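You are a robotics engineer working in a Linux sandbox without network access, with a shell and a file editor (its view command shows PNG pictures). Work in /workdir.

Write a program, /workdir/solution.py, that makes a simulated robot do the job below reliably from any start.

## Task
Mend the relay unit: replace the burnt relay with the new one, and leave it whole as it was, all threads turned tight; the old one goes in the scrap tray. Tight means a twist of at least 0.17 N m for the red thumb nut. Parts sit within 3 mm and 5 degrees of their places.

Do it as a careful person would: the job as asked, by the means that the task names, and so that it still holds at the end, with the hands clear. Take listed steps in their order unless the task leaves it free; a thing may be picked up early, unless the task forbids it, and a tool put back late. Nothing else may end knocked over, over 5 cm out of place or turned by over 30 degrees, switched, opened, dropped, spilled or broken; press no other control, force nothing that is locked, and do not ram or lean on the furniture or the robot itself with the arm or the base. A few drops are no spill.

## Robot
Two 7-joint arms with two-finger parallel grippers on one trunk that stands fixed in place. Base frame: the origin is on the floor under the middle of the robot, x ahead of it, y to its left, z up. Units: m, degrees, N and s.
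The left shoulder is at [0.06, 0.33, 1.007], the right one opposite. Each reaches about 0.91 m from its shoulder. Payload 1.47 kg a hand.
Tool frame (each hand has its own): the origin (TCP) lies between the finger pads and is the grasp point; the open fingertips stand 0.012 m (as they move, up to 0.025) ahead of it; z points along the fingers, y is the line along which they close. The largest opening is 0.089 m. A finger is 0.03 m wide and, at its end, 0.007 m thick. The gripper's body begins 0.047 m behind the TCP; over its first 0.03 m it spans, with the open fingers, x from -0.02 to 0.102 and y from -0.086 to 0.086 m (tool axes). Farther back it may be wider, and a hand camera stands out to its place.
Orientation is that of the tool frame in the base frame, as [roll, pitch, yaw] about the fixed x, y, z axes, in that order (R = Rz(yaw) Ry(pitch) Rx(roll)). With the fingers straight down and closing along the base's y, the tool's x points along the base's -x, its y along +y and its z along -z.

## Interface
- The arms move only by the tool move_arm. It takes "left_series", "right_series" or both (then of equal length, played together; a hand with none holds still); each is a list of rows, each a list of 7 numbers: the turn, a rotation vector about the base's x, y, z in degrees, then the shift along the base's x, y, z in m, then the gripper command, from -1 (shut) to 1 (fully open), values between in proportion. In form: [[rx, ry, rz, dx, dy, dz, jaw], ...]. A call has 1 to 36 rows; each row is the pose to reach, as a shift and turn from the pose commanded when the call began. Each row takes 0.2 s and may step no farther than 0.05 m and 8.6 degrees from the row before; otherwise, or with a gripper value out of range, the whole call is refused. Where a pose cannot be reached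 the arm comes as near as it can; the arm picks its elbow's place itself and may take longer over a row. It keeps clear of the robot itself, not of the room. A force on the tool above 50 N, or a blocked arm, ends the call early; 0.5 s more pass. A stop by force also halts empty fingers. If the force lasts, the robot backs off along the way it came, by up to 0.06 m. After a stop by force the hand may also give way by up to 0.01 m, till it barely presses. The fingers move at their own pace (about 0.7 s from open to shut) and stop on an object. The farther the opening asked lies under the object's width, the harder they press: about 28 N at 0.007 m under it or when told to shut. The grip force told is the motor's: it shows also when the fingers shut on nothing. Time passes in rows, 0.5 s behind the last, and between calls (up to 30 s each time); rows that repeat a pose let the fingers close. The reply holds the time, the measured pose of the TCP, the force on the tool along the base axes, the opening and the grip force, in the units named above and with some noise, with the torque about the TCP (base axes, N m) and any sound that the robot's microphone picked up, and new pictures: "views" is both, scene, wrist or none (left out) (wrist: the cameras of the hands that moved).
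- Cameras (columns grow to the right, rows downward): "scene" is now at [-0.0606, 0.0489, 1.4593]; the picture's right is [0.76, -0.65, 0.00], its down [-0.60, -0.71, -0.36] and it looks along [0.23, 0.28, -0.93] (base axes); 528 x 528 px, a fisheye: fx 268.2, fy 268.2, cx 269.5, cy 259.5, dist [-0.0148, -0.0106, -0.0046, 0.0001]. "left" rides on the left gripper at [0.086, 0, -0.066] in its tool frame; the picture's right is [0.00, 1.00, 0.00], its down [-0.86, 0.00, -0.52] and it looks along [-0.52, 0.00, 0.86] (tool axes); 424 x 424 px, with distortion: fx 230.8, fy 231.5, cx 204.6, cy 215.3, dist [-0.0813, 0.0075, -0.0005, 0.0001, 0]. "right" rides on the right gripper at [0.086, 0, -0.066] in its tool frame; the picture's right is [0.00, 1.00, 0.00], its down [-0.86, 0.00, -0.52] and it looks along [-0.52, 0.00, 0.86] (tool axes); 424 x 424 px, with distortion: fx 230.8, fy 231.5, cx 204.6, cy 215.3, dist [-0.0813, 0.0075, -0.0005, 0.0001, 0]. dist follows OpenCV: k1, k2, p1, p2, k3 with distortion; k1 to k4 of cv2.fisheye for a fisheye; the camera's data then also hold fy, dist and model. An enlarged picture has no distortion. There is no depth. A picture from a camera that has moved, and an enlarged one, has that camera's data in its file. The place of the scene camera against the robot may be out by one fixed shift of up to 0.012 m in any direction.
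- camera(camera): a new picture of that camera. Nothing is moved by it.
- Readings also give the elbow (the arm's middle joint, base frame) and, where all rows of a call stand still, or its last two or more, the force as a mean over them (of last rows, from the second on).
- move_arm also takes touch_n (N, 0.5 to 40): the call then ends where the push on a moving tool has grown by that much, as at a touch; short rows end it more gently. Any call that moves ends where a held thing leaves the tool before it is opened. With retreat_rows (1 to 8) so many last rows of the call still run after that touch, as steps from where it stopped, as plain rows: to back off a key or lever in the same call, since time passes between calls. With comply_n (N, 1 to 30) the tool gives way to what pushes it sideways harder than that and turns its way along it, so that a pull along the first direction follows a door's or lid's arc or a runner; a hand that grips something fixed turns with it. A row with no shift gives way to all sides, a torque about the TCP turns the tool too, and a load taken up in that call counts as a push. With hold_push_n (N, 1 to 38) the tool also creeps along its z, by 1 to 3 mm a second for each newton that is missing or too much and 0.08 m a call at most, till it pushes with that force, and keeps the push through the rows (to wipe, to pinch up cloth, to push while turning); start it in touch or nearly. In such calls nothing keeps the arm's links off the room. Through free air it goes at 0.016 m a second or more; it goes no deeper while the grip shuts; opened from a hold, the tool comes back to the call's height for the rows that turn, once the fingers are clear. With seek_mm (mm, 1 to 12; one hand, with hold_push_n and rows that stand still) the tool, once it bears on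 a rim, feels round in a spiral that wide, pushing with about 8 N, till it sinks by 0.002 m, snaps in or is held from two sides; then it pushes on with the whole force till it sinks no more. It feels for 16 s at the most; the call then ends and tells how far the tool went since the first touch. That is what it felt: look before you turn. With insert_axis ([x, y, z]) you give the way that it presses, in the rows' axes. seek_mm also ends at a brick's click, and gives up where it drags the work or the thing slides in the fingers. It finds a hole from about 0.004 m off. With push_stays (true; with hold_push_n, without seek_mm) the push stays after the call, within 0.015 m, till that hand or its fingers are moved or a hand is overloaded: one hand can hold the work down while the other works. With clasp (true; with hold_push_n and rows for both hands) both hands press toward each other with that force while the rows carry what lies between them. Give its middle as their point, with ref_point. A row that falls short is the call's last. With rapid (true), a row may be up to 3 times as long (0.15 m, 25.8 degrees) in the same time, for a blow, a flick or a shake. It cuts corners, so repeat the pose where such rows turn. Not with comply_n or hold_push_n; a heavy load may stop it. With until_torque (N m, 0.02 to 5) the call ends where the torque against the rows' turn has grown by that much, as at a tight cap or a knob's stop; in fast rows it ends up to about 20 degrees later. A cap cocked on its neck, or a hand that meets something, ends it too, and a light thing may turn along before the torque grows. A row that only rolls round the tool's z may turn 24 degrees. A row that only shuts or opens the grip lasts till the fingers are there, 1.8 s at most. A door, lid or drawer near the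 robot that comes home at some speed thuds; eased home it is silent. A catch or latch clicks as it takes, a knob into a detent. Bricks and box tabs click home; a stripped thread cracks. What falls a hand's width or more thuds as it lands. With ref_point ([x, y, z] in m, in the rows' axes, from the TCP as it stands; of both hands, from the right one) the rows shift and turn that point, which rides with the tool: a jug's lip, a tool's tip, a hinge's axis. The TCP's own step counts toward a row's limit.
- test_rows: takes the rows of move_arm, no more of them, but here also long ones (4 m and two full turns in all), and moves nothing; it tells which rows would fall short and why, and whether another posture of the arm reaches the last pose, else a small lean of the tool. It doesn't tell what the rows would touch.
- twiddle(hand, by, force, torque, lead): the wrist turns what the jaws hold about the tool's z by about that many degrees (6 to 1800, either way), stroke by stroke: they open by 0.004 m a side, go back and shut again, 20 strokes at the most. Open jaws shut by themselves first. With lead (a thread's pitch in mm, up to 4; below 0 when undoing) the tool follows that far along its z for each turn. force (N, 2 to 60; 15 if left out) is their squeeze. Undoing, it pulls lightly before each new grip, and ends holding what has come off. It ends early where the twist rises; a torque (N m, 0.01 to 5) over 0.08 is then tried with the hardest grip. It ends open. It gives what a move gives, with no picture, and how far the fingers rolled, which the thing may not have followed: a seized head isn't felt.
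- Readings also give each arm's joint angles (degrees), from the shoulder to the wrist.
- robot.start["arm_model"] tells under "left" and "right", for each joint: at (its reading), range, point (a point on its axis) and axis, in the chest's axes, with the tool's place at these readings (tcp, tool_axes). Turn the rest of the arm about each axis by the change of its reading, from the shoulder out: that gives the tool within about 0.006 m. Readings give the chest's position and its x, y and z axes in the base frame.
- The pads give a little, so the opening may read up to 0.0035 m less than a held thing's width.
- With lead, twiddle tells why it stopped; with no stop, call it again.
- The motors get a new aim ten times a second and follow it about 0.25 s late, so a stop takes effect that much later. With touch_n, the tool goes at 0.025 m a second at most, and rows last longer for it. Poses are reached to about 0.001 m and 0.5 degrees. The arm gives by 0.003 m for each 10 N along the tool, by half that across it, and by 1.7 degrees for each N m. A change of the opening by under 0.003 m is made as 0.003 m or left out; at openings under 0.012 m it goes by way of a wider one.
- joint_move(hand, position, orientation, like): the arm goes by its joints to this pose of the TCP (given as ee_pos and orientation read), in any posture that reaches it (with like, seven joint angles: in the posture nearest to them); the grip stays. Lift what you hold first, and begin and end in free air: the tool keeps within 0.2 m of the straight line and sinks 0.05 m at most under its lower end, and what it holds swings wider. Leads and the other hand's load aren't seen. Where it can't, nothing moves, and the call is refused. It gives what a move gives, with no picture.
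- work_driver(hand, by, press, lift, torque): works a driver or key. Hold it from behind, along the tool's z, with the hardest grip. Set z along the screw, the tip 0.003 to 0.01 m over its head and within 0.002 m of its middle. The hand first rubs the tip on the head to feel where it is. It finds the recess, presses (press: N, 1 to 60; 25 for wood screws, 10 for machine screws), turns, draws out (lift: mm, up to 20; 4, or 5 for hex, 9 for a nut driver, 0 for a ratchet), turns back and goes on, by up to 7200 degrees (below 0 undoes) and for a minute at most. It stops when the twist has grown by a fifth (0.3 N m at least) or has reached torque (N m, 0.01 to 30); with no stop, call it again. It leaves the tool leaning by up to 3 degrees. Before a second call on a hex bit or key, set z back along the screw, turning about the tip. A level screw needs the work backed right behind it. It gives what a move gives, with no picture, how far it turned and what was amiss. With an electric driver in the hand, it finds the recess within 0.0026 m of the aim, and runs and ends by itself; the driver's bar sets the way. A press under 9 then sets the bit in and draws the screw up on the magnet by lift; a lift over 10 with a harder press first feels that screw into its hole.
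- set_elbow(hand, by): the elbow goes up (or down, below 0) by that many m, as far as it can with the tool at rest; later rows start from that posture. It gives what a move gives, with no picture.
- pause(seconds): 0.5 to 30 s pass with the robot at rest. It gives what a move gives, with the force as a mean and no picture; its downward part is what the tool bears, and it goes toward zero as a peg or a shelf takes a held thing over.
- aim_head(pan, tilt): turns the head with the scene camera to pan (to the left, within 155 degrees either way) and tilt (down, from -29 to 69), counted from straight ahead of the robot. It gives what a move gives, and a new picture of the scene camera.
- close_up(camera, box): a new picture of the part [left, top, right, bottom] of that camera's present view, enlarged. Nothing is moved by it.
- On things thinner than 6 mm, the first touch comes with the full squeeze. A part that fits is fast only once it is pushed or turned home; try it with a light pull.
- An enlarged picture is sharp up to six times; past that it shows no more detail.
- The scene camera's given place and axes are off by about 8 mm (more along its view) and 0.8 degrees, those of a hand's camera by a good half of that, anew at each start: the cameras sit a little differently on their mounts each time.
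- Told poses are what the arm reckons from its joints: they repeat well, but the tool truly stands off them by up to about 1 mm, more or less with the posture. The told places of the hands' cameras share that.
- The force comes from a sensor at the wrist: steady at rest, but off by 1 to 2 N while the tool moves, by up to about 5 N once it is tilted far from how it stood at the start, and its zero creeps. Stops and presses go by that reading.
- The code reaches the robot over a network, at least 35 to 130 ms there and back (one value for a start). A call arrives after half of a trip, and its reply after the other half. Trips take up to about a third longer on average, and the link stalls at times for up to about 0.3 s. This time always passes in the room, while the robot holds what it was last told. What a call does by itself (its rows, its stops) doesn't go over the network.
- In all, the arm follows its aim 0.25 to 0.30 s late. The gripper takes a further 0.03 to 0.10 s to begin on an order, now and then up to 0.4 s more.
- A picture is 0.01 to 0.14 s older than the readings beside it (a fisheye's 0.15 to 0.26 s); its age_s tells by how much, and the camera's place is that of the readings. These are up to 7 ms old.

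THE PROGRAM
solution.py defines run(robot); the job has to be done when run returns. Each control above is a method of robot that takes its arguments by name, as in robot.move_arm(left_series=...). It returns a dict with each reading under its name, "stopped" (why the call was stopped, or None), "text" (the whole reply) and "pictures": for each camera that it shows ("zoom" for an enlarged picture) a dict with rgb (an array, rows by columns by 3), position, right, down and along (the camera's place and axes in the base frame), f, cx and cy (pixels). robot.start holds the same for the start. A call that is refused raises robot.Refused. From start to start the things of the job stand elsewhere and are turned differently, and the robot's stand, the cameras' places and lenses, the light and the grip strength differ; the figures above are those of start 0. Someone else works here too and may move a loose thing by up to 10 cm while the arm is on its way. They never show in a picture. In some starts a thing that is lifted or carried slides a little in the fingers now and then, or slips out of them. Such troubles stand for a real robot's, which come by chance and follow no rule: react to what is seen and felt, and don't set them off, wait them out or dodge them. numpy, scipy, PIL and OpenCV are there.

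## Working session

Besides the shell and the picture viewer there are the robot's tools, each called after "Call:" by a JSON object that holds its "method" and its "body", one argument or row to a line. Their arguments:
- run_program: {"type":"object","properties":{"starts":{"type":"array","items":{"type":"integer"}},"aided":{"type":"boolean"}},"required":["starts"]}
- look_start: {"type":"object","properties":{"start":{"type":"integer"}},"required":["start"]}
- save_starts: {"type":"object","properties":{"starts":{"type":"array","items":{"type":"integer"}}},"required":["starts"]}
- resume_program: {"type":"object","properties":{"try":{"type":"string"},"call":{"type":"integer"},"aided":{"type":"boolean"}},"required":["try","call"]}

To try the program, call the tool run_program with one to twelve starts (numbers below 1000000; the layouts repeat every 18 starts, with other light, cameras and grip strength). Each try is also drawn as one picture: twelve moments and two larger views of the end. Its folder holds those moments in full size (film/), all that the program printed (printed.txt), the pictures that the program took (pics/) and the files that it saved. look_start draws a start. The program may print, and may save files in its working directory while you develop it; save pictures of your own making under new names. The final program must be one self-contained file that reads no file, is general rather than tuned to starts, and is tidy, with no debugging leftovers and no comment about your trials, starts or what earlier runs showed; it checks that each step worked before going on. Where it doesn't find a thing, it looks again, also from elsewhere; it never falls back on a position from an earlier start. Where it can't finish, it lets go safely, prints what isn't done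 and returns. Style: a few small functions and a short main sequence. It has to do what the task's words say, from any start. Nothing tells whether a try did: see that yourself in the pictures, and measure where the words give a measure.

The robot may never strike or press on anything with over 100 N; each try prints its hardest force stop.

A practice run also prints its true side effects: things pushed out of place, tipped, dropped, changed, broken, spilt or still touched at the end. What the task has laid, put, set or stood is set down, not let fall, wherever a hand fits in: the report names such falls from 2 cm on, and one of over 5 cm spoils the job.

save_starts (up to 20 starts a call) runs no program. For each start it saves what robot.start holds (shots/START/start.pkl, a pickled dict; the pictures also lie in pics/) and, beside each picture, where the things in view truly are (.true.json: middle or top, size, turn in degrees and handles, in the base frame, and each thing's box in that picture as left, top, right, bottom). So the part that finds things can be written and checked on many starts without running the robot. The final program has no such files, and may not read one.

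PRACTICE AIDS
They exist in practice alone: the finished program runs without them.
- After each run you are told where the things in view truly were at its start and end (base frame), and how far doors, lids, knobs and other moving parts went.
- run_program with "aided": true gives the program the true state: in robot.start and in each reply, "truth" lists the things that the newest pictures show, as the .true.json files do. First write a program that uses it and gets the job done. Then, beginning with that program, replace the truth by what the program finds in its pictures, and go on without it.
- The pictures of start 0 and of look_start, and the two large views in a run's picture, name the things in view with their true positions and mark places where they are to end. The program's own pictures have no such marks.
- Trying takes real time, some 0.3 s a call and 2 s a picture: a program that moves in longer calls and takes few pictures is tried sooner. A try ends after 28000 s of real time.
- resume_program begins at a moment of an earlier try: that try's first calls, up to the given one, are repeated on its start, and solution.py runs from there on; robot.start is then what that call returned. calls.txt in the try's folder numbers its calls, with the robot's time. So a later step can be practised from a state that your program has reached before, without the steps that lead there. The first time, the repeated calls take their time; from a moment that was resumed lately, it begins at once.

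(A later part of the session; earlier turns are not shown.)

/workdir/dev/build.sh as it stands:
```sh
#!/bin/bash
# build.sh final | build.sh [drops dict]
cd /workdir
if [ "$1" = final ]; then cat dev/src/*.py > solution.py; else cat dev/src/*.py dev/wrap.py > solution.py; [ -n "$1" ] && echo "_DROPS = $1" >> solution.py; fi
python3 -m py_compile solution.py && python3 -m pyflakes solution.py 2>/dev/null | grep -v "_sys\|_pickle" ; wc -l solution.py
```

Call:
{"method": "run_program", "body": {
  "starts": [43,46,54,55,56,57,58,59,60,61,62,63],
  "aided": true
}}

```text
start 43: the program ran to its end; ended at 225 s after 127 calls; force stops 0; side effects: none; picture: runs/018_start43/film.png
truly, at the start (base frame, m): clear relay cover middle [0.7, 0.1, 0.783], turned -90.0 degrees; relay middle [0.7, 0.142, 0.782], turned -90.0 degrees; relay middle [0.606, 0.004, 0.754], turned 118.0 degrees; relay middle [0.7, 0.058, 0.782], turned -90.0 degrees; red thumb nut middle [0.7, 0.167, 0.814], turned -90.0 degrees; red thumb nut middle [0.7, 0.033, 0.814], turned -90.0 degrees; burnt relay middle [0.7, 0.1, 0.782], turned -90.0 degrees; switcher scrap top [0.637, 0.284, 0.744], turned 76.0 degrees; scrap tray middle [0.637, 0.284, 0.751], turned 76.0 degrees
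truly, at the end (base frame, m): clear relay cover middle [0.7, 0.1, 0.783], turned -90.0 degrees; relay middle [0.7, 0.142, 0.782], turned -90.0 degrees; relay middle [0.569, 0.049, 0.758], turned -105.0 degrees; relay middle [0.7, 0.058, 0.782], turned -90.0 degrees; red thumb nut middle [0.7, 0.167, 0.814], turned -90.0 degrees; burnt relay middle [0.7, 0.1, 0.782], turned -90.0 degrees; switcher scrap top [0.637, 0.284, 0.744], turned 76.0 degrees; scrap tray middle [0.637, 0.284, 0.751], turned 76.0 degrees
t117.6 the fingers missed the new relay; looking again
t219.1 The relay unit is mended.
t225.0 calls 126 cpu 10 elbow y 0.363

start 46: the program ran to its end; ended at 187 s after 109 calls; force stops 0; side effects: none; picture: runs/018_start46/film.png
truly, at the start (base frame, m): clear relay cover middle [0.55, 0.1, 0.783], turned -90.0 degrees; relay middle [0.55, 0.142, 0.782], turned -90.0 degrees; relay middle [0.467, -0.082, 0.754], turned 146.0 degrees; relay middle [0.55, 0.058, 0.782], turned -90.0 degrees; red thumb nut middle [0.55, 0.167, 0.814], turned -90.0 degrees; red thumb nut middle [0.55, 0.033, 0.814], turned -90.0 degrees; burnt relay middle [0.55, 0.1, 0.782], turned -90.0 degrees; switcher scrap top [0.519, 0.304, 0.744], turned -1.0 degrees; scrap tray middle [0.519, 0.304, 0.751], turned -1.0 degrees; relay unit leaflet middle [0.747, 0.115, 0.873], turned -107.0 degrees; wing nut middle [0.652, -0.32, 0.784], turned -90.0 degrees; nut middle [0.688, -0.3, 0.778], turned -80.0 degrees; steel parts dish middle [0.67, -0.32, 0.781], turned -90.0 degrees; nut middle [0.69, -0.34, 0.778], turned -50.0 degrees
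truly, at the end (base frame, m): clear relay cover middle [0.55, 0.1, 0.783], turned -90.0 degrees; relay middle [0.55, 0.142, 0.782], turned -90.0 degrees; relay middle [0.43, 0.051, 0.758], turned -90.0 degrees; relay middle [0.55, 0.058, 0.782], turned -90.0 degrees; red thumb nut middle [0.55, 0.167, 0.814], turned -90.0 degrees; red thumb nut middle [0.55, 0.033, 0.814], turned -90.0 degrees; burnt relay middle [0.55, 0.1, 0.782], turned -90.0 degrees; switcher scrap top [0.519, 0.304, 0.744], turned -1.0 degrees; scrap tray middle [0.519, 0.304, 0.751], turned -1.0 degrees; relay unit leaflet middle [0.747, 0.115, 0.873], turned -107.0 degrees; parts scale tare button middle [0.614, -0.585, 0.779], slid to -0.0 (shut 0.0, open 0.002); wing nut middle [0.652, -0.32, 0.784], turned -90.0 degrees; steel parts dish middle [0.67, -0.32, 0.781], turned -90.0 degrees; nut middle [0.69, -0.34, 0.778], turned -50.0 degrees; parts scale middle [0.7, -0.53, 0.769], turned -90.0 degrees
truly, parts that move: top left desk drawer slides from 0 (shut) to 330 (open) mm: 0 at the start, 0 to 0 on the way, 0 at the end; parts scale tare button slides from 0 (shut) to 2 (open) mm: -0 at the start, -0 to -0 on the way, -0 at the end
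t181.2 The relay unit is mended.
t186.8 calls 108 cpu 9 elbow y 0.3241

start 54: the program ran to its end; ended at 158 s after 89 calls; force stops 0; side effects: none; picture: runs/018_start54/film.png
truly, at the start (base frame, m): clear relay cover middle [0.6, 0.15, 0.783], turned -90.0 degrees; relay middle [0.6, 0.192, 0.782], turned -90.0 degrees; relay middle [0.448, 0.162, 0.754], turned 144.0 degrees; relay middle [0.6, 0.108, 0.782], turned -90.0 degrees; red thumb nut middle [0.6, 0.217, 0.814], turned -90.0 degrees; red thumb nut middle [0.6, 0.083, 0.814], turned -90.0 degrees; burnt relay middle [0.6, 0.15, 0.782], turned -90.0 degrees; switcher scrap top [0.502, 0.334, 0.744], turned -55.0 degrees; scrap tray middle [0.502, 0.334, 0.751], turned -55.0 degrees; wing nut middle [0.702, -0.27, 0.784], turned -90.0 degrees; nut middle [0.738, -0.25, 0.778], turned -80.0 degrees; steel parts dish middle [0.72, -0.27, 0.781], turned -90.0 degrees
truly, at the end (base frame, m): clear relay cover middle [0.6, 0.15, 0.783], turned -90.0 degrees; relay middle [0.6, 0.192, 0.782], turned -90.0 degrees; relay middle [0.449, 0.099, 0.758], turned -105.0 degrees; relay middle [0.6, 0.108, 0.782], turned -90.0 degrees; red thumb nut middle [0.6, 0.217, 0.814], turned -90.0 degrees; red thumb nut middle [0.6, 0.083, 0.814], turned -90.0 degrees; burnt relay middle [0.6, 0.15, 0.782], turned -90.0 degrees; switcher scrap top [0.502, 0.334, 0.744], turned -55.0 degrees; scrap tray middle [0.502, 0.334, 0.751], turned -55.0 degrees; parts scale tare button middle [0.664, -0.535, 0.779], slid to -0.0 (shut 0.0, open 0.002); relay unit leaflet middle [0.871, 0.153, 0.873], turned -74.0 degrees
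truly, parts that move: parts scale tare button slides from 0 (shut) to 2 (open) mm: -0 at the start, -0 to -0 on the way, -0 at the end
t151.8 The relay unit is mended.
t157.6 calls 88 cpu 8 elbow y 0.332

start 55: the program ran to its end; ended at 154 s after 88 calls; force stops 0; side effects: none; picture: runs/018_start55/film.png
truly, at the start (base frame, m): clear relay cover middle [0.6, 0.15, 0.783], turned -90.0 degrees; relay middle [0.6, 0.192, 0.782], turned -90.0 degrees; relay middle [0.634, -0.051, 0.754], turned -36.0 degrees; relay middle [0.6, 0.108, 0.782], turned -90.0 degrees; red thumb nut middle [0.6, 0.217, 0.814], turned -90.0 degrees; red thumb nut middle [0.6, 0.083, 0.814], turned -90.0 degrees; burnt relay middle [0.6, 0.15, 0.782], turned -90.0 degrees; switcher scrap top [0.65, 0.395, 0.744], turned -93.0 degrees; scrap tray middle [0.65, 0.395, 0.751], turned -93.0 degrees
truly, at the end (base frame, m): clear relay cover middle [0.6, 0.15, 0.783], turned -90.0 degrees; relay middle [0.6, 0.192, 0.782], turned -90.0 degrees; relay middle [0.469, 0.1, 0.758], turned -105.0 degrees; relay middle [0.6, 0.108, 0.782], turned -90.0 degrees; red thumb nut middle [0.6, 0.217, 0.814], turned -90.0 degrees; red thumb nut middle [0.6, 0.083, 0.814], turned -90.0 degrees; burnt relay middle [0.6, 0.15, 0.782], turned -90.0 degrees; switcher scrap top [0.65, 0.395, 0.744], turned -93.0 degrees; scrap tray middle [0.65, 0.395, 0.751], turned -93.0 degrees; parts scale tare button middle [0.664, -0.535, 0.779], slid to -0.0 (shut 0.0, open 0.002); relay unit leaflet middle [0.86, 0.245, 0.873], turned -102.0 degrees
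truly, parts that move: parts scale tare button slides from 0 (shut) to 2 (open) mm: -0 at the start, -0 to -0 on the way, -0 at the end; top left desk drawer slides from 0 (shut) to 330 (open) mm: 0 at the start, 0 to 0 on the way, 0 at the end
t148.1 The relay unit is mended.
t153.6 calls 87 cpu 6 elbow y 0.334

start 56: the program ran to its end; ended at 155 s after 90 calls; force stops 0; side effects: none; picture: runs/018_start56/film.png
truly, at the start (base frame, m): clear relay cover middle [0.6, 0.1, 0.783], turned -90.0 degrees; relay middle [0.6, 0.142, 0.782], turned -90.0 degrees; relay middle [0.425, -0.01, 0.754], turned 84.0 degrees; relay middle [0.6, 0.058, 0.782], turned -90.0 degrees; red thumb nut middle [0.6, 0.167, 0.814], turned -90.0 degrees; red thumb nut middle [0.6, 0.033, 0.814], turned -90.0 degrees; burnt relay middle [0.6, 0.1, 0.782], turned -90.0 degrees; switcher scrap top [0.527, 0.306, 0.744], turned -68.0 degrees; scrap tray middle [0.527, 0.306, 0.751], turned -68.0 degrees; wing nut middle [0.702, -0.32, 0.784], turned -90.0 degrees; steel parts dish middle [0.72, -0.32, 0.781], turned -90.0 degrees
truly, at the end (base frame, m): clear relay cover middle [0.6, 0.1, 0.783], turned -90.0 degrees; relay middle [0.6, 0.142, 0.782], turned -90.0 degrees; relay middle [0.451, 0.05, 0.758], turned -105.0 degrees; relay middle [0.6, 0.058, 0.782], turned -90.0 degrees; red thumb nut middle [0.6, 0.167, 0.814], turned -90.0 degrees; red thumb nut middle [0.6, 0.033, 0.814], turned -90.0 degrees; burnt relay middle [0.6, 0.1, 0.782], turned -90.0 degrees; switcher scrap top [0.527, 0.306, 0.744], turned -68.0 degrees; scrap tray middle [0.527, 0.306, 0.751], turned -68.0 degrees; parts scale tare button middle [0.664, -0.585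, 0.779], slid to -0.0 (shut 0.0, open 0.002)
truly, parts that move: parts scale tare button slides from 0 (shut) to 2 (open) mm: -0 at the start, -0 to -0 on the way, -0 at the end
t149.5 The relay unit is mended.
t155.1 calls 89 cpu 6 elbow y 0.3218

start 57: the program ran to its end; ended at 183 s after 107 calls; force stops 0; side effects: none; picture: runs/018_start57/film.png
truly, at the start (base frame, m): clear relay cover middle [0.6, 0.15, 0.783], turned -90.0 degrees; relay middle [0.6, 0.192, 0.782], turned -90.0 degrees; relay middle [0.472, 0.165, 0.754], turned 90.0 degrees; relay middle [0.6, 0.108, 0.782], turned -90.0 degrees; red thumb nut middle [0.6, 0.217, 0.814], turned -90.0 degrees; red thumb nut middle [0.6, 0.083, 0.814], turned -90.0 degrees; burnt relay middle [0.6, 0.15, 0.782], turned -90.0 degrees; switcher scrap top [0.541, 0.373, 0.744], turned -72.0 degrees; relay unit leaflet middle [0.817, 0.138, 0.873], turned -80.0 degrees; wing nut middle [0.702, -0.27, 0.784], turned -90.0 degrees; scrap tray middle [0.541, 0.373, 0.751], turned -72.0 degrees; nut middle [0.738, -0.25, 0.778], turned -80.0 degrees; steel parts dish middle [0.72, -0.27, 0.781], turned -90.0 degrees; nut middle [0.74, -0.29, 0.778], turned -50.0 degrees
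truly, at the end (base frame, m): clear relay cover middle [0.6, 0.15, 0.783], turned -90.0 degrees; relay middle [0.6, 0.192, 0.782], turned -90.0 degrees; relay middle [0.449, 0.1, 0.758], turned -105.0 degrees; relay middle [0.6, 0.108, 0.782], turned -90.0 degrees; red thumb nut middle [0.6, 0.217, 0.814], turned -90.0 degrees; red thumb nut middle [0.6, 0.083, 0.814], turned -90.0 degrees; burnt relay middle [0.6, 0.15, 0.782], turned -90.0 degrees; switcher scrap top [0.541, 0.373, 0.744], turned -72.0 degrees; scrap tray middle [0.541, 0.373, 0.751], turned -72.0 degrees; relay unit leaflet middle [0.817, 0.138, 0.873], turned -80.0 degrees; parts scale tare button middle [0.664, -0.535, 0.779], slid to -0.0 (shut 0.0, open 0.002)
truly, parts that move: parts scale tare button slides from 0 (shut) to 2 (open) mm: -0 at the start, -0 to -0 on the way, -0 at the end
t79.0 the new relay slipped out of the fingers; looking again
t177.0 The relay unit is mended.
t182.7 calls 106 cpu 9 elbow y 0.3351

start 58: the program ran to its end; ended at 166 s after 95 calls; force stops 0; side effects: none; picture: runs/018_start58/film.png
truly, at the start (base frame, m): clear relay cover middle [0.65, 0.1, 0.783], turned -90.0 degrees; relay middle [0.65, 0.142, 0.782], turned -90.0 degrees; relay middle [0.719, -0.038, 0.754], turned 109.0 degrees; relay middle [0.65, 0.058, 0.782], turned -90.0 degrees; red thumb nut middle [0.65, 0.167, 0.814], turned -90.0 degrees; red thumb nut middle [0.65, 0.033, 0.814], turned -90.0 degrees; burnt relay middle [0.65, 0.1, 0.782], turned -90.0 degrees; switcher scrap top [0.677, 0.296, 0.744], turned -123.0 degrees; scrap tray middle [0.677, 0.296, 0.751], turned -123.0 degrees
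truly, at the end (base frame, m): clear relay cover middle [0.65, 0.1, 0.783], turned -90.0 degrees; relay middle [0.65, 0.142, 0.782], turned -90.0 degrees; relay middle [0.499, 0.048, 0.758], turned -105.0 degrees; relay middle [0.65, 0.058, 0.782], turned -90.0 degrees; red thumb nut middle [0.65, 0.167, 0.814], turned -90.0 degrees; red thumb nut middle [0.65, 0.033, 0.814], turned -90.0 degrees; burnt relay middle [0.65, 0.1, 0.782], turned -90.0 degrees; switcher scrap top [0.677, 0.296, 0.744], turned -123.0 degrees; scrap tray middle [0.677, 0.296, 0.751], turned -123.0 degrees
t160.4 The relay unit is mended.
t166.1 calls 94 cpu 6 elbow y 0.365

start 59: the program ran to its end; ended at 178 s after 103 calls; force stops 0; side effects: none; picture: runs/018_start59/film.png
truly, at the start (base frame, m): clear relay cover middle [0.55, 0.1, 0.783], turned -90.0 degrees; relay middle [0.55, 0.142, 0.782], turned -90.0 degrees; relay middle [0.533, -0.056, 0.754], turned 43.0 degrees; relay middle [0.55, 0.058, 0.782], turned -90.0 degrees; red thumb nut middle [0.55, 0.167, 0.814], turned -90.0 degrees; red thumb nut middle [0.55, 0.033, 0.814], turned -90.0 degrees; burnt relay middle [0.55, 0.1, 0.782], turned -90.0 degrees; switcher scrap top [0.39, 0.091, 0.744], turned -15.0 degrees; scrap tray middle [0.39, 0.091, 0.751], turned -15.0 degrees; wing nut middle [0.652, -0.32, 0.784], turned -90.0 degrees; nut middle [0.688, -0.3, 0.778], turned -80.0 degrees; steel parts dish middle [0.67, -0.32, 0.781], turned -90.0 degrees; relay unit leaflet middle [0.788, 0.179, 0.873], turned -84.0 degrees
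truly, at the end (base frame, m): clear relay cover middle [0.55, 0.1, 0.783], turned -90.0 degrees; relay middle [0.55, 0.142, 0.782], turned -90.0 degrees; relay middle [0.46, -0.031, 0.758], turned -105.0 degrees; relay middle [0.55, 0.058, 0.782], turned -90.0 degrees; red thumb nut middle [0.55, 0.167, 0.814], turned -90.0 degrees; red thumb nut middle [0.55, 0.033, 0.814], turned -90.0 degrees; burnt relay middle [0.55, 0.1, 0.782], turned -90.0 degrees; switcher scrap top [0.39, 0.091, 0.744], turned -15.0 degrees; relay unit leaflet middle [0.788, 0.179, 0.873], turned -84.0 degrees; parts scale tare button middle [0.614, -0.585, 0.779], slid to -0.0 (shut 0.0, open 0.002); scrap tray middle [0.39, 0.091, 0.751], turned -15.0 degrees; wing nut middle [0.652, -0.32, 0.784], turned -90.0 degrees; steel parts dish middle [0.67, -0.32, 0.781], turned -90.0 degrees; nut middle [0.69, -0.34, 0.778], turned -50.0 degrees; parts scale middle [0.7, -0.53, 0.769], turned -90.0 degrees
truly, parts that move: parts scale tare button slides from 0 (shut) to 2 (open) mm: -0 at the start, -0 to -0 on the way, -0 at the end; top left desk drawer slides from 0 (shut) to 330 (open) mm: 0 at the start, 0 to 0 on the way, 0 at the end
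t64.1 the new relay is no longer where it was; looking again
t172.1 The relay unit is mended.
t178.1 calls 102 cpu 13 elbow y 0.361

start 60: the program ran to its end; ended at 171 s after 96 calls; force stops 0; side effects: none; picture: runs/018_start60/film.png
truly, at the start (base frame, m): clear relay cover middle [0.6, 0.1, 0.783], turned -90.0 degrees; relay middle [0.6, 0.142, 0.782], turned -90.0 degrees; relay middle [0.518, 0.058, 0.754], turned 141.0 degrees; relay middle [0.6, 0.058, 0.782], turned -90.0 degrees; red thumb nut middle [0.6, 0.167, 0.814], turned -90.0 degrees; red thumb nut middle [0.6, 0.033, 0.814], turned -90.0 degrees; burnt relay middle [0.6, 0.1, 0.782], turned -90.0 degrees; switcher scrap top [0.621, 0.341, 0.744], turned -111.0 degrees; scrap tray middle [0.621, 0.341, 0.751], turned -111.0 degrees; wing nut middle [0.702, -0.32, 0.784], turned -90.0 degrees; steel parts dish middle [0.72, -0.32, 0.781], turned -90.0 degrees
truly, at the end (base frame, m): clear relay cover middle [0.6, 0.1, 0.783], turned -90.0 degrees; relay middle [0.6, 0.142, 0.782], turned -90.0 degrees; relay middle [0.449, 0.05, 0.758], turned -105.0 degrees; relay middle [0.6, 0.058, 0.782], turned -90.0 degrees; red thumb nut middle [0.6, 0.167, 0.814], turned -90.0 degrees; red thumb nut middle [0.6, 0.033, 0.814], turned -90.0 degrees; burnt relay middle [0.6, 0.1, 0.782], turned -90.0 degrees; switcher scrap top [0.621, 0.341, 0.744], turned -111.0 degrees; scrap tray middle [0.621, 0.341, 0.751], turned -111.0 degrees; parts scale tare button middle [0.664, -0.585, 0.779], slid to -0.0 (shut 0.0, open 0.002)
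truly, parts that move: parts scale tare button slides from 0 (shut) to 2 (open) mm: -0 at the start, -0 to -0 on the way, -0 at the end
t164.9 The relay unit is mended.
t170.6 calls 95 cpu 6 elbow y 0.3251

start 61: the program ran to its end; ended at 158 s after 89 calls; force stops 0; side effects: none; picture: runs/018_start61/film.png
truly, at the start (base frame, m): clear relay cover middle [0.7, 0.1, 0.783], turned -90.0 degrees; relay middle [0.7, 0.142, 0.782], turned -90.0 degrees; relay middle [0.606, 0.004, 0.754], turned 118.0 degrees; relay middle [0.7, 0.058, 0.782], turned -90.0 degrees; red thumb nut middle [0.7, 0.167, 0.814], turned -90.0 degrees; red thumb nut middle [0.7, 0.033, 0.814], turned -90.0 degrees; burnt relay middle [0.7, 0.1, 0.782], turned -90.0 degrees; switcher scrap top [0.637, 0.284, 0.744], turned 76.0 degrees; scrap tray middle [0.637, 0.284, 0.751], turned 76.0 degrees
truly, at the end (base frame, m): clear relay cover middle [0.7, 0.1, 0.783], turned -90.0 degrees; relay middle [0.7, 0.142, 0.782], turned -90.0 degrees; relay middle [0.551, 0.051, 0.758], turned -105.0 degrees; relay middle [0.7, 0.058, 0.782], turned -90.0 degrees; red thumb nut middle [0.7, 0.167, 0.814], turned -90.0 degrees; red thumb nut middle [0.7, 0.033, 0.814], turned -90.0 degrees; burnt relay middle [0.7, 0.1, 0.782], turned -90.0 degrees; switcher scrap top [0.637, 0.284, 0.744], turned 76.0 degrees; scrap tray middle [0.637, 0.284, 0.751], turned 76.0 degrees
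t152.0 The relay unit is mended.
t157.5 calls 88 cpu 6 elbow y 0.3221

start 62: the program ran to its end; ended at 160 s after 94 calls; force stops 0; side effects: none; picture: runs/018_start62/film.png
truly, at the start (base frame, m): clear relay cover middle [0.6, 0.1, 0.783], turned -90.0 degrees; relay middle [0.6, 0.142, 0.782], turned -90.0 degrees; relay middle [0.754, -0.109, 0.754], turned -71.0 degrees; relay middle [0.6, 0.058, 0.782], turned -90.0 degrees; red thumb nut middle [0.6, 0.167, 0.814], turned -90.0 degrees; red thumb nut middle [0.6, 0.033, 0.814], turned -90.0 degrees; burnt relay middle [0.6, 0.1, 0.782], turned -90.0 degrees; switcher scrap top [0.578, 0.278, 0.744], turned -115.0 degrees; scrap tray middle [0.578, 0.278, 0.751], turned -115.0 degrees
truly, at the end (base frame, m): clear relay cover middle [0.6, 0.1, 0.783], turned -90.0 degrees; relay middle [0.6, 0.142, 0.782], turned -90.0 degrees; relay middle [0.449, 0.049, 0.758], turned -105.0 degrees; relay middle [0.6, 0.058, 0.782], turned -90.0 degrees; red thumb nut middle [0.6, 0.167, 0.814], turned -90.0 degrees; red thumb nut middle [0.6, 0.033, 0.814], turned -90.0 degrees; burnt relay middle [0.6, 0.1, 0.782], turned -90.0 degrees; switcher scrap top [0.578, 0.278, 0.744], turned -115.0 degrees; scrap tray middle [0.578, 0.278, 0.751], turned -115.0 degrees; relay unit leaflet middle [0.835, 0.23, 0.873], turned -85.0 degrees; parts scale tare button middle [0.664, -0.585, 0.779], slid to -0.0 (shut 0.0, open 0.002)
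truly, parts that move: parts scale tare button slides from 0 (shut) to 2 (open) mm: -0 at the start, -0 to -0 on the way, -0 at the end; feet drawer slides from 0 (shut) to 125 (open) mm: 0 at the start, 0 to 0 on the way, 0 at the end; nuts drawer slides from 0 (shut) to 125 (open) mm: 0 at the start, 0 to 0 on the way, 0 at the end
t154.1 The relay unit is mended.
t159.8 calls 93 cpu 5 elbow y 0.36

start 63: the program ran to its end; ended at 155 s after 94 calls; force stops 0; side effects: none; picture: runs/018_start63/film.png
truly, at the start (base frame, m): clear relay cover middle [0.65, 0.1, 0.783], turned -90.0 degrees; relay middle [0.65, 0.142, 0.782], turned -90.0 degrees; relay middle [0.696, -0.029, 0.754], turned -169.0 degrees; relay middle [0.65, 0.058, 0.782], turned -90.0 degrees; red thumb nut middle [0.65, 0.167, 0.814], turned -90.0 degrees; red thumb nut middle [0.65, 0.033, 0.814], turned -90.0 degrees; burnt relay middle [0.65, 0.1, 0.782], turned -90.0 degrees; switcher scrap top [0.658, 0.286, 0.744], turned -165.0 degrees; scrap tray middle [0.658, 0.286, 0.751], turned -165.0 degrees; wing nut middle [0.752, -0.32, 0.784], turned -90.0 degrees
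truly, at the end (base frame, m): clear relay cover middle [0.65, 0.1, 0.783], turned -90.0 degrees; relay middle [0.65, 0.142, 0.782], turned -90.0 degrees; relay middle [0.5, 0.049, 0.758], turned -105.0 degrees; relay middle [0.65, 0.058, 0.782], turned -90.0 degrees; red thumb nut middle [0.65, 0.167, 0.814], turned -90.0 degrees; burnt relay middle [0.65, 0.1, 0.782], turned -90.0 degrees; switcher scrap top [0.658, 0.286, 0.744], turned -165.0 degrees; scrap tray middle [0.658, 0.286, 0.751], turned -165.0 degrees
t149.2 The relay unit is mended.
t154.8 calls 93 cpu 6 elbow y 0.365
```

```bash
cd /workdir; dev/build.sh
```

```text
1200 solution.py
```

Call:
{"method": "run_program", "body": {
  "starts": [64,65,66,67,68,69,70,71,72,73,74,77],
  "aided": true
}}

```text
start 64: the program ran to its end; ended at 1413 s after 439 calls; force stops 0; side effects: none; picture: runs/019_start64/film.png
truly, at the start (base frame, m): clear relay cover middle [0.55, 0.1, 0.783], turned -90.0 degrees; relay middle [0.55, 0.142, 0.782], turned -90.0 degrees; relay middle [0.467, -0.082, 0.754], turned 146.0 degrees; relay middle [0.55, 0.058, 0.782], turned -90.0 degrees; red thumb nut middle [0.55, 0.167, 0.814], turned -90.0 degrees; red thumb nut middle [0.55, 0.033, 0.814], turned -90.0 degrees; burnt relay middle [0.55, 0.1, 0.782], turned -90.0 degrees; switcher scrap top [0.519, 0.304, 0.744], turned -1.0 degrees; scrap tray middle [0.519, 0.304, 0.751], turned -1.0 degrees; relay unit leaflet middle [0.747, 0.115, 0.873], turned -107.0 degrees
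truly, at the end (base frame, m): clear relay cover middle [0.551, 0.1, 0.783], turned -90.0 degrees; relay middle [0.55, 0.142, 0.782], turned -90.0 degrees; relay middle [0.55, 0.1, 0.782], turned -90.0 degrees; relay middle [0.55, 0.058, 0.782], turned -90.0 degrees; red thumb nut middle [0.55, 0.167, 0.814], turned -45.0 degrees; red thumb nut middle [0.55, 0.033, 0.814], turned -49.0 degrees; burnt relay middle [0.521, 0.304, 0.762], turned -90.0 degrees; switcher scrap top [0.519, 0.304, 0.744], turned -1.0 degrees; scrap tray middle [0.519, 0.304, 0.751], turned -1.0 degrees; relay unit leaflet middle [0.747, 0.115, 0.873], turned -107.0 degrees; parts scale tare button middle [0.614, -0.585, 0.779], slid to -0.0 (shut 0.0, open 0.002); wing nut middle [0.652, -0.32, 0.784], turned -90.0 degrees; steel parts dish middle [0.67, -0.32, 0.781], turned -90.0 degrees; nut middle [0.69, -0.34, 0.778], turned -50.0 degrees; parts scale middle [0.7, -0.53, 0.769], turned -90.0 degrees; nut middle [0.688, -0.3, 0.778], turned -80.0 degrees
truly, parts that move: parts scale tare button slides from 0 (shut) to 2 (open) mm: -0 at the start, -0 to -0 on the way, -0 at the end; top left desk drawer slides from 0 (shut) to 330 (open) mm: 0 at the start, 0 to 0 on the way, 0 at the end
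t1406.3 The relay unit is mended.
t1412.5 calls 438 cpu 18 elbow y 0.342

start 65: the program ran to its end; ended at 1596 s after 569 calls; force stops 0; side effects: none; picture: runs/019_start65/film.png
truly, at the start (base frame, m): clear relay cover middle [0.65, 0.2, 0.783], turned -90.0 degrees; relay middle [0.65, 0.242, 0.782], turned -90.0 degrees; relay middle [0.739, 0.189, 0.754], turned -160.0 degrees; relay middle [0.65, 0.158, 0.782], turned -90.0 degrees; red thumb nut middle [0.65, 0.267, 0.814], turned -90.0 degrees; red thumb nut middle [0.65, 0.133, 0.814], turned -90.0 degrees; burnt relay middle [0.65, 0.2, 0.782], turned -90.0 degrees; switcher scrap top [0.608, 0.428, 0.744], turned -87.0 degrees; scrap tray middle [0.608, 0.428, 0.751], turned -87.0 degrees
truly, at the end (base frame, m): clear relay cover middle [0.65, 0.2, 0.783], turned -90.0 degrees; relay middle [0.65, 0.242, 0.782], turned -90.0 degrees; relay middle [0.65, 0.2, 0.781], turned -90.0 degrees; relay middle [0.65, 0.158, 0.782], turned -90.0 degrees; red thumb nut middle [0.65, 0.267, 0.814], turned -47.0 degrees; burnt relay middle [0.609, 0.43, 0.762], turned -90.0 degrees; switcher scrap top [0.608, 0.428, 0.744], turned -87.0 degrees; scrap tray middle [0.608, 0.428, 0.751], turned -87.0 degrees; parts scale tare button middle [0.714, -0.485, 0.779], slid to -0.0 (shut 0.0, open 0.002)
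truly, parts that move: parts scale tare button slides from 0 (shut) to 2 (open) mm: -0 at the start, -0 to -0 on the way, -0 at the end
t547.6 the nut slipped out of the fingers; looking again
t793.7 the cover is no longer where it was; looking again
t1224.0 the nut slipped out of the fingers; looking again
t1590.2 The relay unit is mended.
t1596.0 calls 568 cpu 30 elbow y 0.3629

start 66: the program ran to its end; ended at 1369 s after 440 calls; force stops 0; side effects: none; picture: runs/019_start66/film.png
truly, at the start (base frame, m): clear relay cover middle [0.65, 0.1, 0.783], turned -90.0 degrees; relay middle [0.65, 0.142, 0.782], turned -90.0 degrees; relay middle [0.563, 0.118, 0.754], turned 119.0 degrees; relay middle [0.65, 0.058, 0.782], turned -90.0 degrees; red thumb nut middle [0.65, 0.167, 0.814], turned -90.0 degrees; red thumb nut middle [0.65, 0.033, 0.814], turned -90.0 degrees; burnt relay middle [0.65, 0.1, 0.782], turned -90.0 degrees; switcher scrap top [0.662, 0.283, 0.744], turned 13.0 degrees; scrap tray middle [0.662, 0.283, 0.751], turned 13.0 degrees
truly, at the end (base frame, m): clear relay cover middle [0.651, 0.1, 0.783], turned -90.0 degrees; relay middle [0.65, 0.142, 0.782], turned -90.0 degrees; relay middle [0.65, 0.1, 0.782], turned -91.0 degrees; relay middle [0.65, 0.058, 0.782], turned -90.0 degrees; red thumb nut middle [0.65, 0.167, 0.814], turned -49.0 degrees; red thumb nut middle [0.65, 0.033, 0.814], turned -99.0 degrees; burnt relay middle [0.664, 0.285, 0.762], turned -90.0 degrees; switcher scrap top [0.662, 0.283, 0.744], turned 13.0 degrees; scrap tray middle [0.662, 0.283, 0.751], turned 13.0 degrees
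t1363.7 The relay unit is mended.
t1369.4 calls 439 cpu 18 elbow y 0.3541

start 67: the program ran to its end; ended at 1390 s after 438 calls; force stops 0; side effects: none; picture: runs/019_start67/film.png
truly, at the start (base frame, m): clear relay cover middle [0.6, 0.1, 0.783], turned -90.0 degrees; relay middle [0.6, 0.142, 0.782], turned -90.0 degrees; relay middle [0.493, 0.087, 0.754], turned -148.0 degrees; relay middle [0.6, 0.058, 0.782], turned -90.0 degrees; red thumb nut middle [0.6, 0.167, 0.814], turned -90.0 degrees; red thumb nut middle [0.6, 0.033, 0.814], turned -90.0 degrees; burnt relay middle [0.6, 0.1, 0.782], turned -90.0 degrees; switcher scrap top [0.604, 0.275, 0.744], turned -4.0 degrees; scrap tray middle [0.604, 0.275, 0.751], turned -4.0 degrees
truly, at the end (base frame, m): clear relay cover middle [0.6, 0.1, 0.783], turned -90.0 degrees; relay middle [0.6, 0.142, 0.782], turned -90.0 degrees; relay middle [0.599, 0.1, 0.782], turned -90.0 degrees; relay middle [0.6, 0.058, 0.782], turned -90.0 degrees; red thumb nut middle [0.6, 0.167, 0.814], turned -45.0 degrees; red thumb nut middle [0.6, 0.033, 0.814], turned -77.0 degrees; burnt relay middle [0.607, 0.276, 0.762], turned -90.0 degrees; switcher scrap top [0.604, 0.275, 0.744], turned -4.0 degrees; scrap tray middle [0.604, 0.275, 0.751], turned -4.0 degrees; relay unit leaflet middle [0.851, 0.21, 0.873], turned -80.0 degrees; parts scale tare button middle [0.664, -0.585, 0.779], slid to -0.0 (shut 0.0, open 0.002)
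truly, parts that move: parts scale tare button slides from 0 (shut) to 2 (open) mm: -0 at the start, -0 to -0 on the way, -0 at the end; top left desk drawer slides from 0 (shut) to 330 (open) mm: 0 at the start, 0 to 0 on the way, 0 at the end
t326.5 the nut slipped out of the fingers; looking again
t1383.7 The relay unit is mended.
t1389.6 calls 437 cpu 18 elbow y 0.3659

start 68: the program ran to its end; ended at 1373 s after 438 calls; force stops 0; side effects: none; picture: runs/019_start68/film.png
truly, at the start (base frame, m): clear relay cover middle [0.6, 0.15, 0.783], turned -90.0 degrees; relay middle [0.6, 0.192, 0.782], turned -90.0 degrees; relay middle [0.409, 0.161, 0.754], turned -67.0 degrees; relay middle [0.6, 0.108, 0.782], turned -90.0 degrees; red thumb nut middle [0.6, 0.217, 0.814], turned -90.0 degrees; red thumb nut middle [0.6, 0.083, 0.814], turned -90.0 degrees; burnt relay middle [0.6, 0.15, 0.782], turned -90.0 degrees; switcher scrap top [0.509, 0.352, 0.744], turned -91.0 degrees; scrap tray middle [0.509, 0.352, 0.751], turned -91.0 degrees
truly, at the end (base frame, m): clear relay cover middle [0.6, 0.149, 0.783], turned -90.0 degrees; relay middle [0.6, 0.192, 0.782], turned -90.0 degrees; relay middle [0.6, 0.15, 0.782], turned -90.0 degrees; relay middle [0.6, 0.108, 0.782], turned -90.0 degrees; red thumb nut middle [0.6, 0.217, 0.814], turned -83.0 degrees; red thumb nut middle [0.6, 0.083, 0.814], turned -81.0 degrees; burnt relay middle [0.509, 0.353, 0.762], turned -90.0 degrees; switcher scrap top [0.509, 0.352, 0.744], turned -91.0 degrees; scrap tray middle [0.509, 0.352, 0.751], turned -91.0 degrees; parts scale tare button middle [0.664, -0.535, 0.779], slid to -0.0 (shut 0.0, open 0.002)
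truly, parts that move: parts scale tare button slides from 0 (shut) to 2 (open) mm: -0 at the start, -0 to -0 on the way, -0 at the end; top left desk drawer slides from 0 (shut) to 330 (open) mm: 0 at the start, 0 to 0 on the way, 0 at the end
t1367.4 The relay unit is mended.
t1373.3 calls 437 cpu 18 elbow y 0.3389

start 69: the program ran to its end; ended at 1378 s after 438 calls; force stops 0; side effects: none; picture: runs/019_start69/film.png
truly, at the start (base frame, m): clear relay cover middle [0.65, 0.2, 0.783], turned -90.0 degrees; relay middle [0.65, 0.242, 0.782], turned -90.0 degrees; relay middle [0.517, 0.296, 0.754], turned -112.0 degrees; relay middle [0.65, 0.158, 0.782], turned -90.0 degrees; red thumb nut middle [0.65, 0.267, 0.814], turned -90.0 degrees; burnt relay middle [0.65, 0.2, 0.782], turned -90.0 degrees; switcher scrap top [0.702, 0.439, 0.744], turned -97.0 degrees; parts scale tare button middle [0.714, -0.485, 0.779], slid to -0.0 (shut 0.0, open 0.002); scrap tray middle [0.702, 0.439, 0.751], turned -97.0 degrees
truly, at the end (base frame, m): clear relay cover middle [0.651, 0.2, 0.783], turned -90.0 degrees; relay middle [0.65, 0.242, 0.782], turned -90.0 degrees; relay middle [0.65, 0.2, 0.782], turned -90.0 degrees; relay middle [0.65, 0.158, 0.782], turned -90.0 degrees; red thumb nut middle [0.65, 0.267, 0.814], turned -44.0 degrees; burnt relay middle [0.704, 0.44, 0.762], turned -90.0 degrees; switcher scrap top [0.702, 0.439, 0.744], turned -97.0 degrees; scrap tray middle [0.702, 0.439, 0.751], turned -97.0 degrees; parts scale tare button middle [0.714, -0.485, 0.779], slid to -0.0 (shut 0.0, open 0.002)
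truly, parts that move: parts scale tare button slides from 0 (shut) to 2 (open) mm: -0 at the start, -0 to -0 on the way, -0 at the end
t1372.1 The relay unit is mended.
t1378.5 calls 437 cpu 18 elbow y 0.376

start 70: the program ran to its end; ended at 1382 s after 436 calls; force stops 0; side effects: none; picture: runs/019_start70/film.png
truly, at the start (base frame, m): clear relay cover middle [0.6, 0.2, 0.783], turned -90.0 degrees; relay middle [0.6, 0.242, 0.782], turned -90.0 degrees; relay middle [0.539, 0.021, 0.754], turned -104.0 degrees; relay middle [0.6, 0.158, 0.782], turned -90.0 degrees; red thumb nut middle [0.6, 0.267, 0.814], turned -90.0 degrees; red thumb nut middle [0.6, 0.133, 0.814], turned -90.0 degrees; burnt relay middle [0.6, 0.2, 0.782], turned -90.0 degrees; switcher scrap top [0.62, 0.425, 0.744], turned -83.0 degrees; scrap tray middle [0.62, 0.425, 0.751], turned -83.0 degrees; relay unit leaflet middle [0.804, 0.288, 0.873], turned -91.0 degrees
truly, at the end (base frame, m): clear relay cover middle [0.6, 0.2, 0.783], turned -90.0 degrees; relay middle [0.6, 0.242, 0.782], turned -90.0 degrees; relay middle [0.6, 0.2, 0.782], turned -90.0 degrees; relay middle [0.6, 0.158, 0.782], turned -90.0 degrees; red thumb nut middle [0.6, 0.267, 0.814], turned -42.0 degrees; red thumb nut middle [0.6, 0.133, 0.814], turned -76.0 degrees; burnt relay middle [0.621, 0.426, 0.762], turned -90.0 degrees; switcher scrap top [0.62, 0.425, 0.744], turned -83.0 degrees; scrap tray middle [0.62, 0.425, 0.751], turned -83.0 degrees; relay unit leaflet middle [0.804, 0.288, 0.873], turned -91.0 degrees; parts scale tare button middle [0.664, -0.485, 0.779], slid to -0.0 (shut 0.0, open 0.002)
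truly, parts that move: parts scale tare button slides from 0 (shut) to 2 (open) mm: -0 at the start, -0 to -0 on the way, -0 at the end; top left desk drawer slides from 0 (shut) to 330 (open) mm: 0 at the start, 0 to 0 on the way, 0 at the end
t1376.0 The relay unit is mended.
t1382.2 calls 435 cpu 18 elbow y 0.367

start 71: the program ran to its end; ended at 1383 s after 440 calls; force stops 0; side effects: none; picture: runs/019_start71/film.png
truly, at the start (base frame, m): clear relay cover middle [0.55, 0.1, 0.783], turned -90.0 degrees; relay middle [0.55, 0.142, 0.782], turned -90.0 degrees; relay middle [0.55, -0.132, 0.754], turned -173.0 degrees; relay middle [0.55, 0.058, 0.782], turned -90.0 degrees; red thumb nut middle [0.55, 0.167, 0.814], turned -90.0 degrees; red thumb nut middle [0.55, 0.033, 0.814], turned -90.0 degrees; burnt relay middle [0.55, 0.1, 0.782], turned -90.0 degrees; switcher scrap top [0.553, 0.326, 0.744], turned -114.0 degrees; scrap tray middle [0.553, 0.326, 0.751], turned -114.0 degrees; wing nut middle [0.652, -0.32, 0.784], turned -90.0 degrees; nut middle [0.688, -0.3, 0.778], turned -80.0 degrees; steel parts dish middle [0.67, -0.32, 0.781], turned -90.0 degrees; nut middle [0.69, -0.34, 0.778], turned -50.0 degrees
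truly, at the end (base frame, m): clear relay cover middle [0.55, 0.1, 0.783], turned -90.0 degrees; relay middle [0.55, 0.142, 0.782], turned -90.0 degrees; relay middle [0.55, 0.1, 0.782], turned -90.0 degrees; relay middle [0.55, 0.058, 0.782], turned -90.0 degrees; red thumb nut middle [0.55, 0.167, 0.814], turned -36.0 degrees; red thumb nut middle [0.55, 0.033, 0.814], turned -75.0 degrees; burnt relay middle [0.553, 0.327, 0.762], turned -90.0 degrees; switcher scrap top [0.553, 0.326, 0.744], turned -114.0 degrees; scrap tray middle [0.553, 0.326, 0.751], turned -114.0 degrees; relay unit leaflet middle [0.83, 0.217, 0.873], turned -102.0 degrees; parts scale tare button middle [0.614, -0.585, 0.779], slid to -0.0 (shut 0.0, open 0.002); wing nut middle [0.652, -0.32, 0.784], turned -90.0 degrees; steel parts dish middle [0.67, -0.32, 0.781], turned -90.0 degrees; nut middle [0.69, -0.34, 0.778], turned -50.0 degrees; parts scale middle [0.7, -0.53, 0.769], turned -90.0 degrees
truly, parts that move: top left desk drawer slides from 0 (shut) to 330 (open) mm: 0 at the start, 0 to 0 on the way, 0 at the end; parts scale tare button slides from 0 (shut) to 2 (open) mm: -0 at the start, -0 to -0 on the way, -0 at the end
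t1376.8 The relay unit is mended.
t1382.9 calls 439 cpu 18 elbow y 0.3631

start 72: the program ran to its end; ended at 1466 s after 458 calls; force stops 0; side effects: none; picture: runs/019_start72/film.png
truly, at the start (base frame, m): clear relay cover middle [0.6, 0.15, 0.783], turned -90.0 degrees; relay middle [0.6, 0.192, 0.782], turned -90.0 degrees; relay middle [0.448, 0.162, 0.754], turned 144.0 degrees; relay middle [0.6, 0.108, 0.782], turned -90.0 degrees; red thumb nut middle [0.6, 0.217, 0.814], turned -90.0 degrees; red thumb nut middle [0.6, 0.083, 0.814], turned -90.0 degrees; burnt relay middle [0.6, 0.15, 0.782], turned -90.0 degrees; switcher scrap top [0.502, 0.334, 0.744], turned -55.0 degrees; scrap tray middle [0.502, 0.334, 0.751], turned -55.0 degrees
truly, at the end (base frame, m): clear relay cover middle [0.6, 0.15, 0.783], turned -90.0 degrees; relay middle [0.6, 0.192, 0.782], turned -90.0 degrees; relay middle [0.6, 0.15, 0.782], turned -90.0 degrees; relay middle [0.6, 0.108, 0.782], turned -90.0 degrees; red thumb nut middle [0.6, 0.217, 0.814], turned -78.0 degrees; red thumb nut middle [0.6, 0.083, 0.814], turned -88.0 degrees; burnt relay middle [0.504, 0.336, 0.762], turned -90.0 degrees; switcher scrap top [0.502, 0.334, 0.744], turned -55.0 degrees; scrap tray middle [0.502, 0.334, 0.751], turned -55.0 degrees; parts scale tare button middle [0.664, -0.535, 0.779], slid to -0.0 (shut 0.0, open 0.002); relay unit leaflet middle [0.871, 0.153, 0.873], turned -74.0 degrees
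truly, parts that move: parts scale tare button slides from 0 (shut) to 2 (open) mm: -0 at the start, -0 to -0 on the way, -0 at the end
t773.3 the fingers missed the new relay; looking again
t1460.2 The relay unit is mended.
t1466.4 calls 457 cpu 21 elbow y 0.336

start 73: the program ran to its end; ended at 1542 s after 503 calls; force stops 0; side effects: none; picture: runs/019_start73/film.png
truly, at the start (base frame, m): clear relay cover middle [0.6, 0.15, 0.783], turned -90.0 degrees; relay middle [0.6, 0.192, 0.782], turned -90.0 degrees; relay middle [0.634, -0.051, 0.754], turned -36.0 degrees; relay middle [0.6, 0.108, 0.782], turned -90.0 degrees; red thumb nut middle [0.6, 0.217, 0.814], turned -90.0 degrees; red thumb nut middle [0.6, 0.083, 0.814], turned -90.0 degrees; burnt relay middle [0.6, 0.15, 0.782], turned -90.0 degrees; switcher scrap top [0.65, 0.395, 0.744], turned -93.0 degrees; wing nut middle [0.702, -0.27, 0.784], turned -90.0 degrees; nut middle [0.738, -0.25, 0.778], turned -80.0 degrees; steel parts dish middle [0.72, -0.27, 0.781], turned -90.0 degrees; nut middle [0.74, -0.29, 0.778], turned -50.0 degrees
truly, at the end (base frame, m): clear relay cover middle [0.6, 0.15, 0.783], turned -90.0 degrees; relay middle [0.6, 0.192, 0.782], turned -90.0 degrees; relay middle [0.6, 0.15, 0.782], turned -90.0 degrees; relay middle [0.6, 0.108, 0.782], turned -90.0 degrees; red thumb nut middle [0.6, 0.217, 0.814], turned -43.0 degrees; red thumb nut middle [0.6, 0.083, 0.814], turned -69.0 degrees; burnt relay middle [0.653, 0.393, 0.762], turned -90.0 degrees; switcher scrap top [0.65, 0.395, 0.744], turned -93.0 degrees; scrap tray middle [0.65, 0.395, 0.751], turned -93.0 degrees; relay unit leaflet middle [0.86, 0.245, 0.873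], turned -102.0 degrees; parts scale tare button middle [0.664, -0.535, 0.779], slid to -0.0 (shut 0.0, open 0.002)
truly, parts that move: top left desk drawer slides from 0 (shut) to 330 (open) mm: 0 at the start, 0 to 0 on the way, 0 at the end; parts scale tare button slides from 0 (shut) to 2 (open) mm: -0 at the start, -0 to -0 on the way, -0 at the end
t669.6 the burnt relay slipped out of the fingers; looking again
t926.3 the cover does not go over the studs; looking again
t1536.0 The relay unit is mended.
t1542.4 calls 502 cpu 23 elbow y 0.3879

start 74: the program ran to its end; ended at 1450 s after 473 calls; force stops 0; side effects: none; picture: runs/019_start74/film.png
truly, at the start (base frame, m): clear relay cover middle [0.6, 0.1, 0.783], turned -90.0 degrees; relay middle [0.6, 0.142, 0.782], turned -90.0 degrees; relay middle [0.425, -0.01, 0.754], turned 84.0 degrees; relay middle [0.6, 0.058, 0.782], turned -90.0 degrees; red thumb nut middle [0.6, 0.167, 0.814], turned -90.0 degrees; red thumb nut middle [0.6, 0.033, 0.814], turned -90.0 degrees; burnt relay middle [0.6, 0.1, 0.782], turned -90.0 degrees; switcher scrap top [0.527, 0.306, 0.744], turned -68.0 degrees; scrap tray middle [0.527, 0.306, 0.751], turned -68.0 degrees
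truly, at the end (base frame, m): clear relay cover middle [0.6, 0.1, 0.783], turned -90.0 degrees; relay middle [0.6, 0.142, 0.782], turned -90.0 degrees; relay middle [0.6, 0.1, 0.782], turned -90.0 degrees; relay middle [0.6, 0.058, 0.782], turned -90.0 degrees; red thumb nut middle [0.6, 0.167, 0.814], turned -41.0 degrees; red thumb nut middle [0.6, 0.033, 0.814], turned -79.0 degrees; burnt relay middle [0.529, 0.307, 0.762], turned -90.0 degrees; switcher scrap top [0.528, 0.306, 0.744], turned -68.0 degrees; scrap tray middle [0.528, 0.306, 0.751], turned -68.0 degrees; parts scale tare button middle [0.664, -0.585, 0.779], slid to -0.0 (shut 0.0, open 0.002)
truly, parts that move: parts scale tare button slides from 0 (shut) to 2 (open) mm: -0 at the start, -0 to -0 on the way, -0 at the end; top left desk drawer slides from 0 (shut) to 330 (open) mm: 0 at the start, 0 to 0 on the way, 0 at the end
t61.5 the new relay is no longer where it was; looking again
t907.9 the cover does not go over the studs; looking again
t1443.7 The relay unit is mended.
t1449.6 calls 472 cpu 23 elbow y 0.362

start 77: the program ran to its end; ended at 1353 s after 439 calls; force stops 0; side effects: none; picture: runs/019_start77/film.png
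truly, at the start (base frame, m): clear relay cover middle [0.55, 0.1, 0.783], turned -90.0 degrees; relay middle [0.55, 0.142, 0.782], turned -90.0 degrees; relay middle [0.533, -0.056, 0.754], turned 43.0 degrees; relay middle [0.55, 0.058, 0.782], turned -90.0 degrees; red thumb nut middle [0.55, 0.167, 0.814], turned -90.0 degrees; red thumb nut middle [0.55, 0.033, 0.814], turned -90.0 degrees; burnt relay middle [0.55, 0.1, 0.782], turned -90.0 degrees; switcher scrap top [0.39, 0.091, 0.744], turned -15.0 degrees; scrap tray middle [0.39, 0.091, 0.751], turned -15.0 degrees
truly, at the end (base frame, m): clear relay cover middle [0.55, 0.1, 0.783], turned -90.0 degrees; relay middle [0.55, 0.142, 0.782], turned -90.0 degrees; relay middle [0.55, 0.1, 0.782], turned -90.0 degrees; relay middle [0.55, 0.058, 0.782], turned -90.0 degrees; red thumb nut middle [0.55, 0.167, 0.814], turned -47.0 degrees; red thumb nut middle [0.55, 0.033, 0.814], turned -78.0 degrees; burnt relay middle [0.392, 0.091, 0.762], turned -90.0 degrees; switcher scrap top [0.39, 0.091, 0.744], turned -15.0 degrees; relay unit leaflet middle [0.788, 0.179, 0.873], turned -84.0 degrees; parts scale tare button middle [0.614, -0.585, 0.779], slid to -0.0 (shut 0.0, open 0.002); scrap tray middle [0.39, 0.091, 0.751], turned -15.0 degrees; wing nut middle [0.652, -0.32, 0.784], turned -90.0 degrees; steel parts dish middle [0.67, -0.32, 0.781], turned -90.0 degrees; nut middle [0.69, -0.34, 0.778], turned -50.0 degrees; parts scale middle [0.7, -0.53, 0.769], turned -90.0 degrees; nut middle [0.688, -0.3, 0.778], turned -80.0 degrees
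truly, parts that move: parts scale tare button slides from 0 (shut) to 2 (open) mm: -0 at the start, -0 to -0 on the way, -0 at the end; top left desk drawer slides from 0 (shut) to 330 (open) mm: 0 at the start, 0 to 0 on the way, 0 at the end
t1347.2 The relay unit is mended.
t1353.0 calls 438 cpu 18 elbow y 0.362
```

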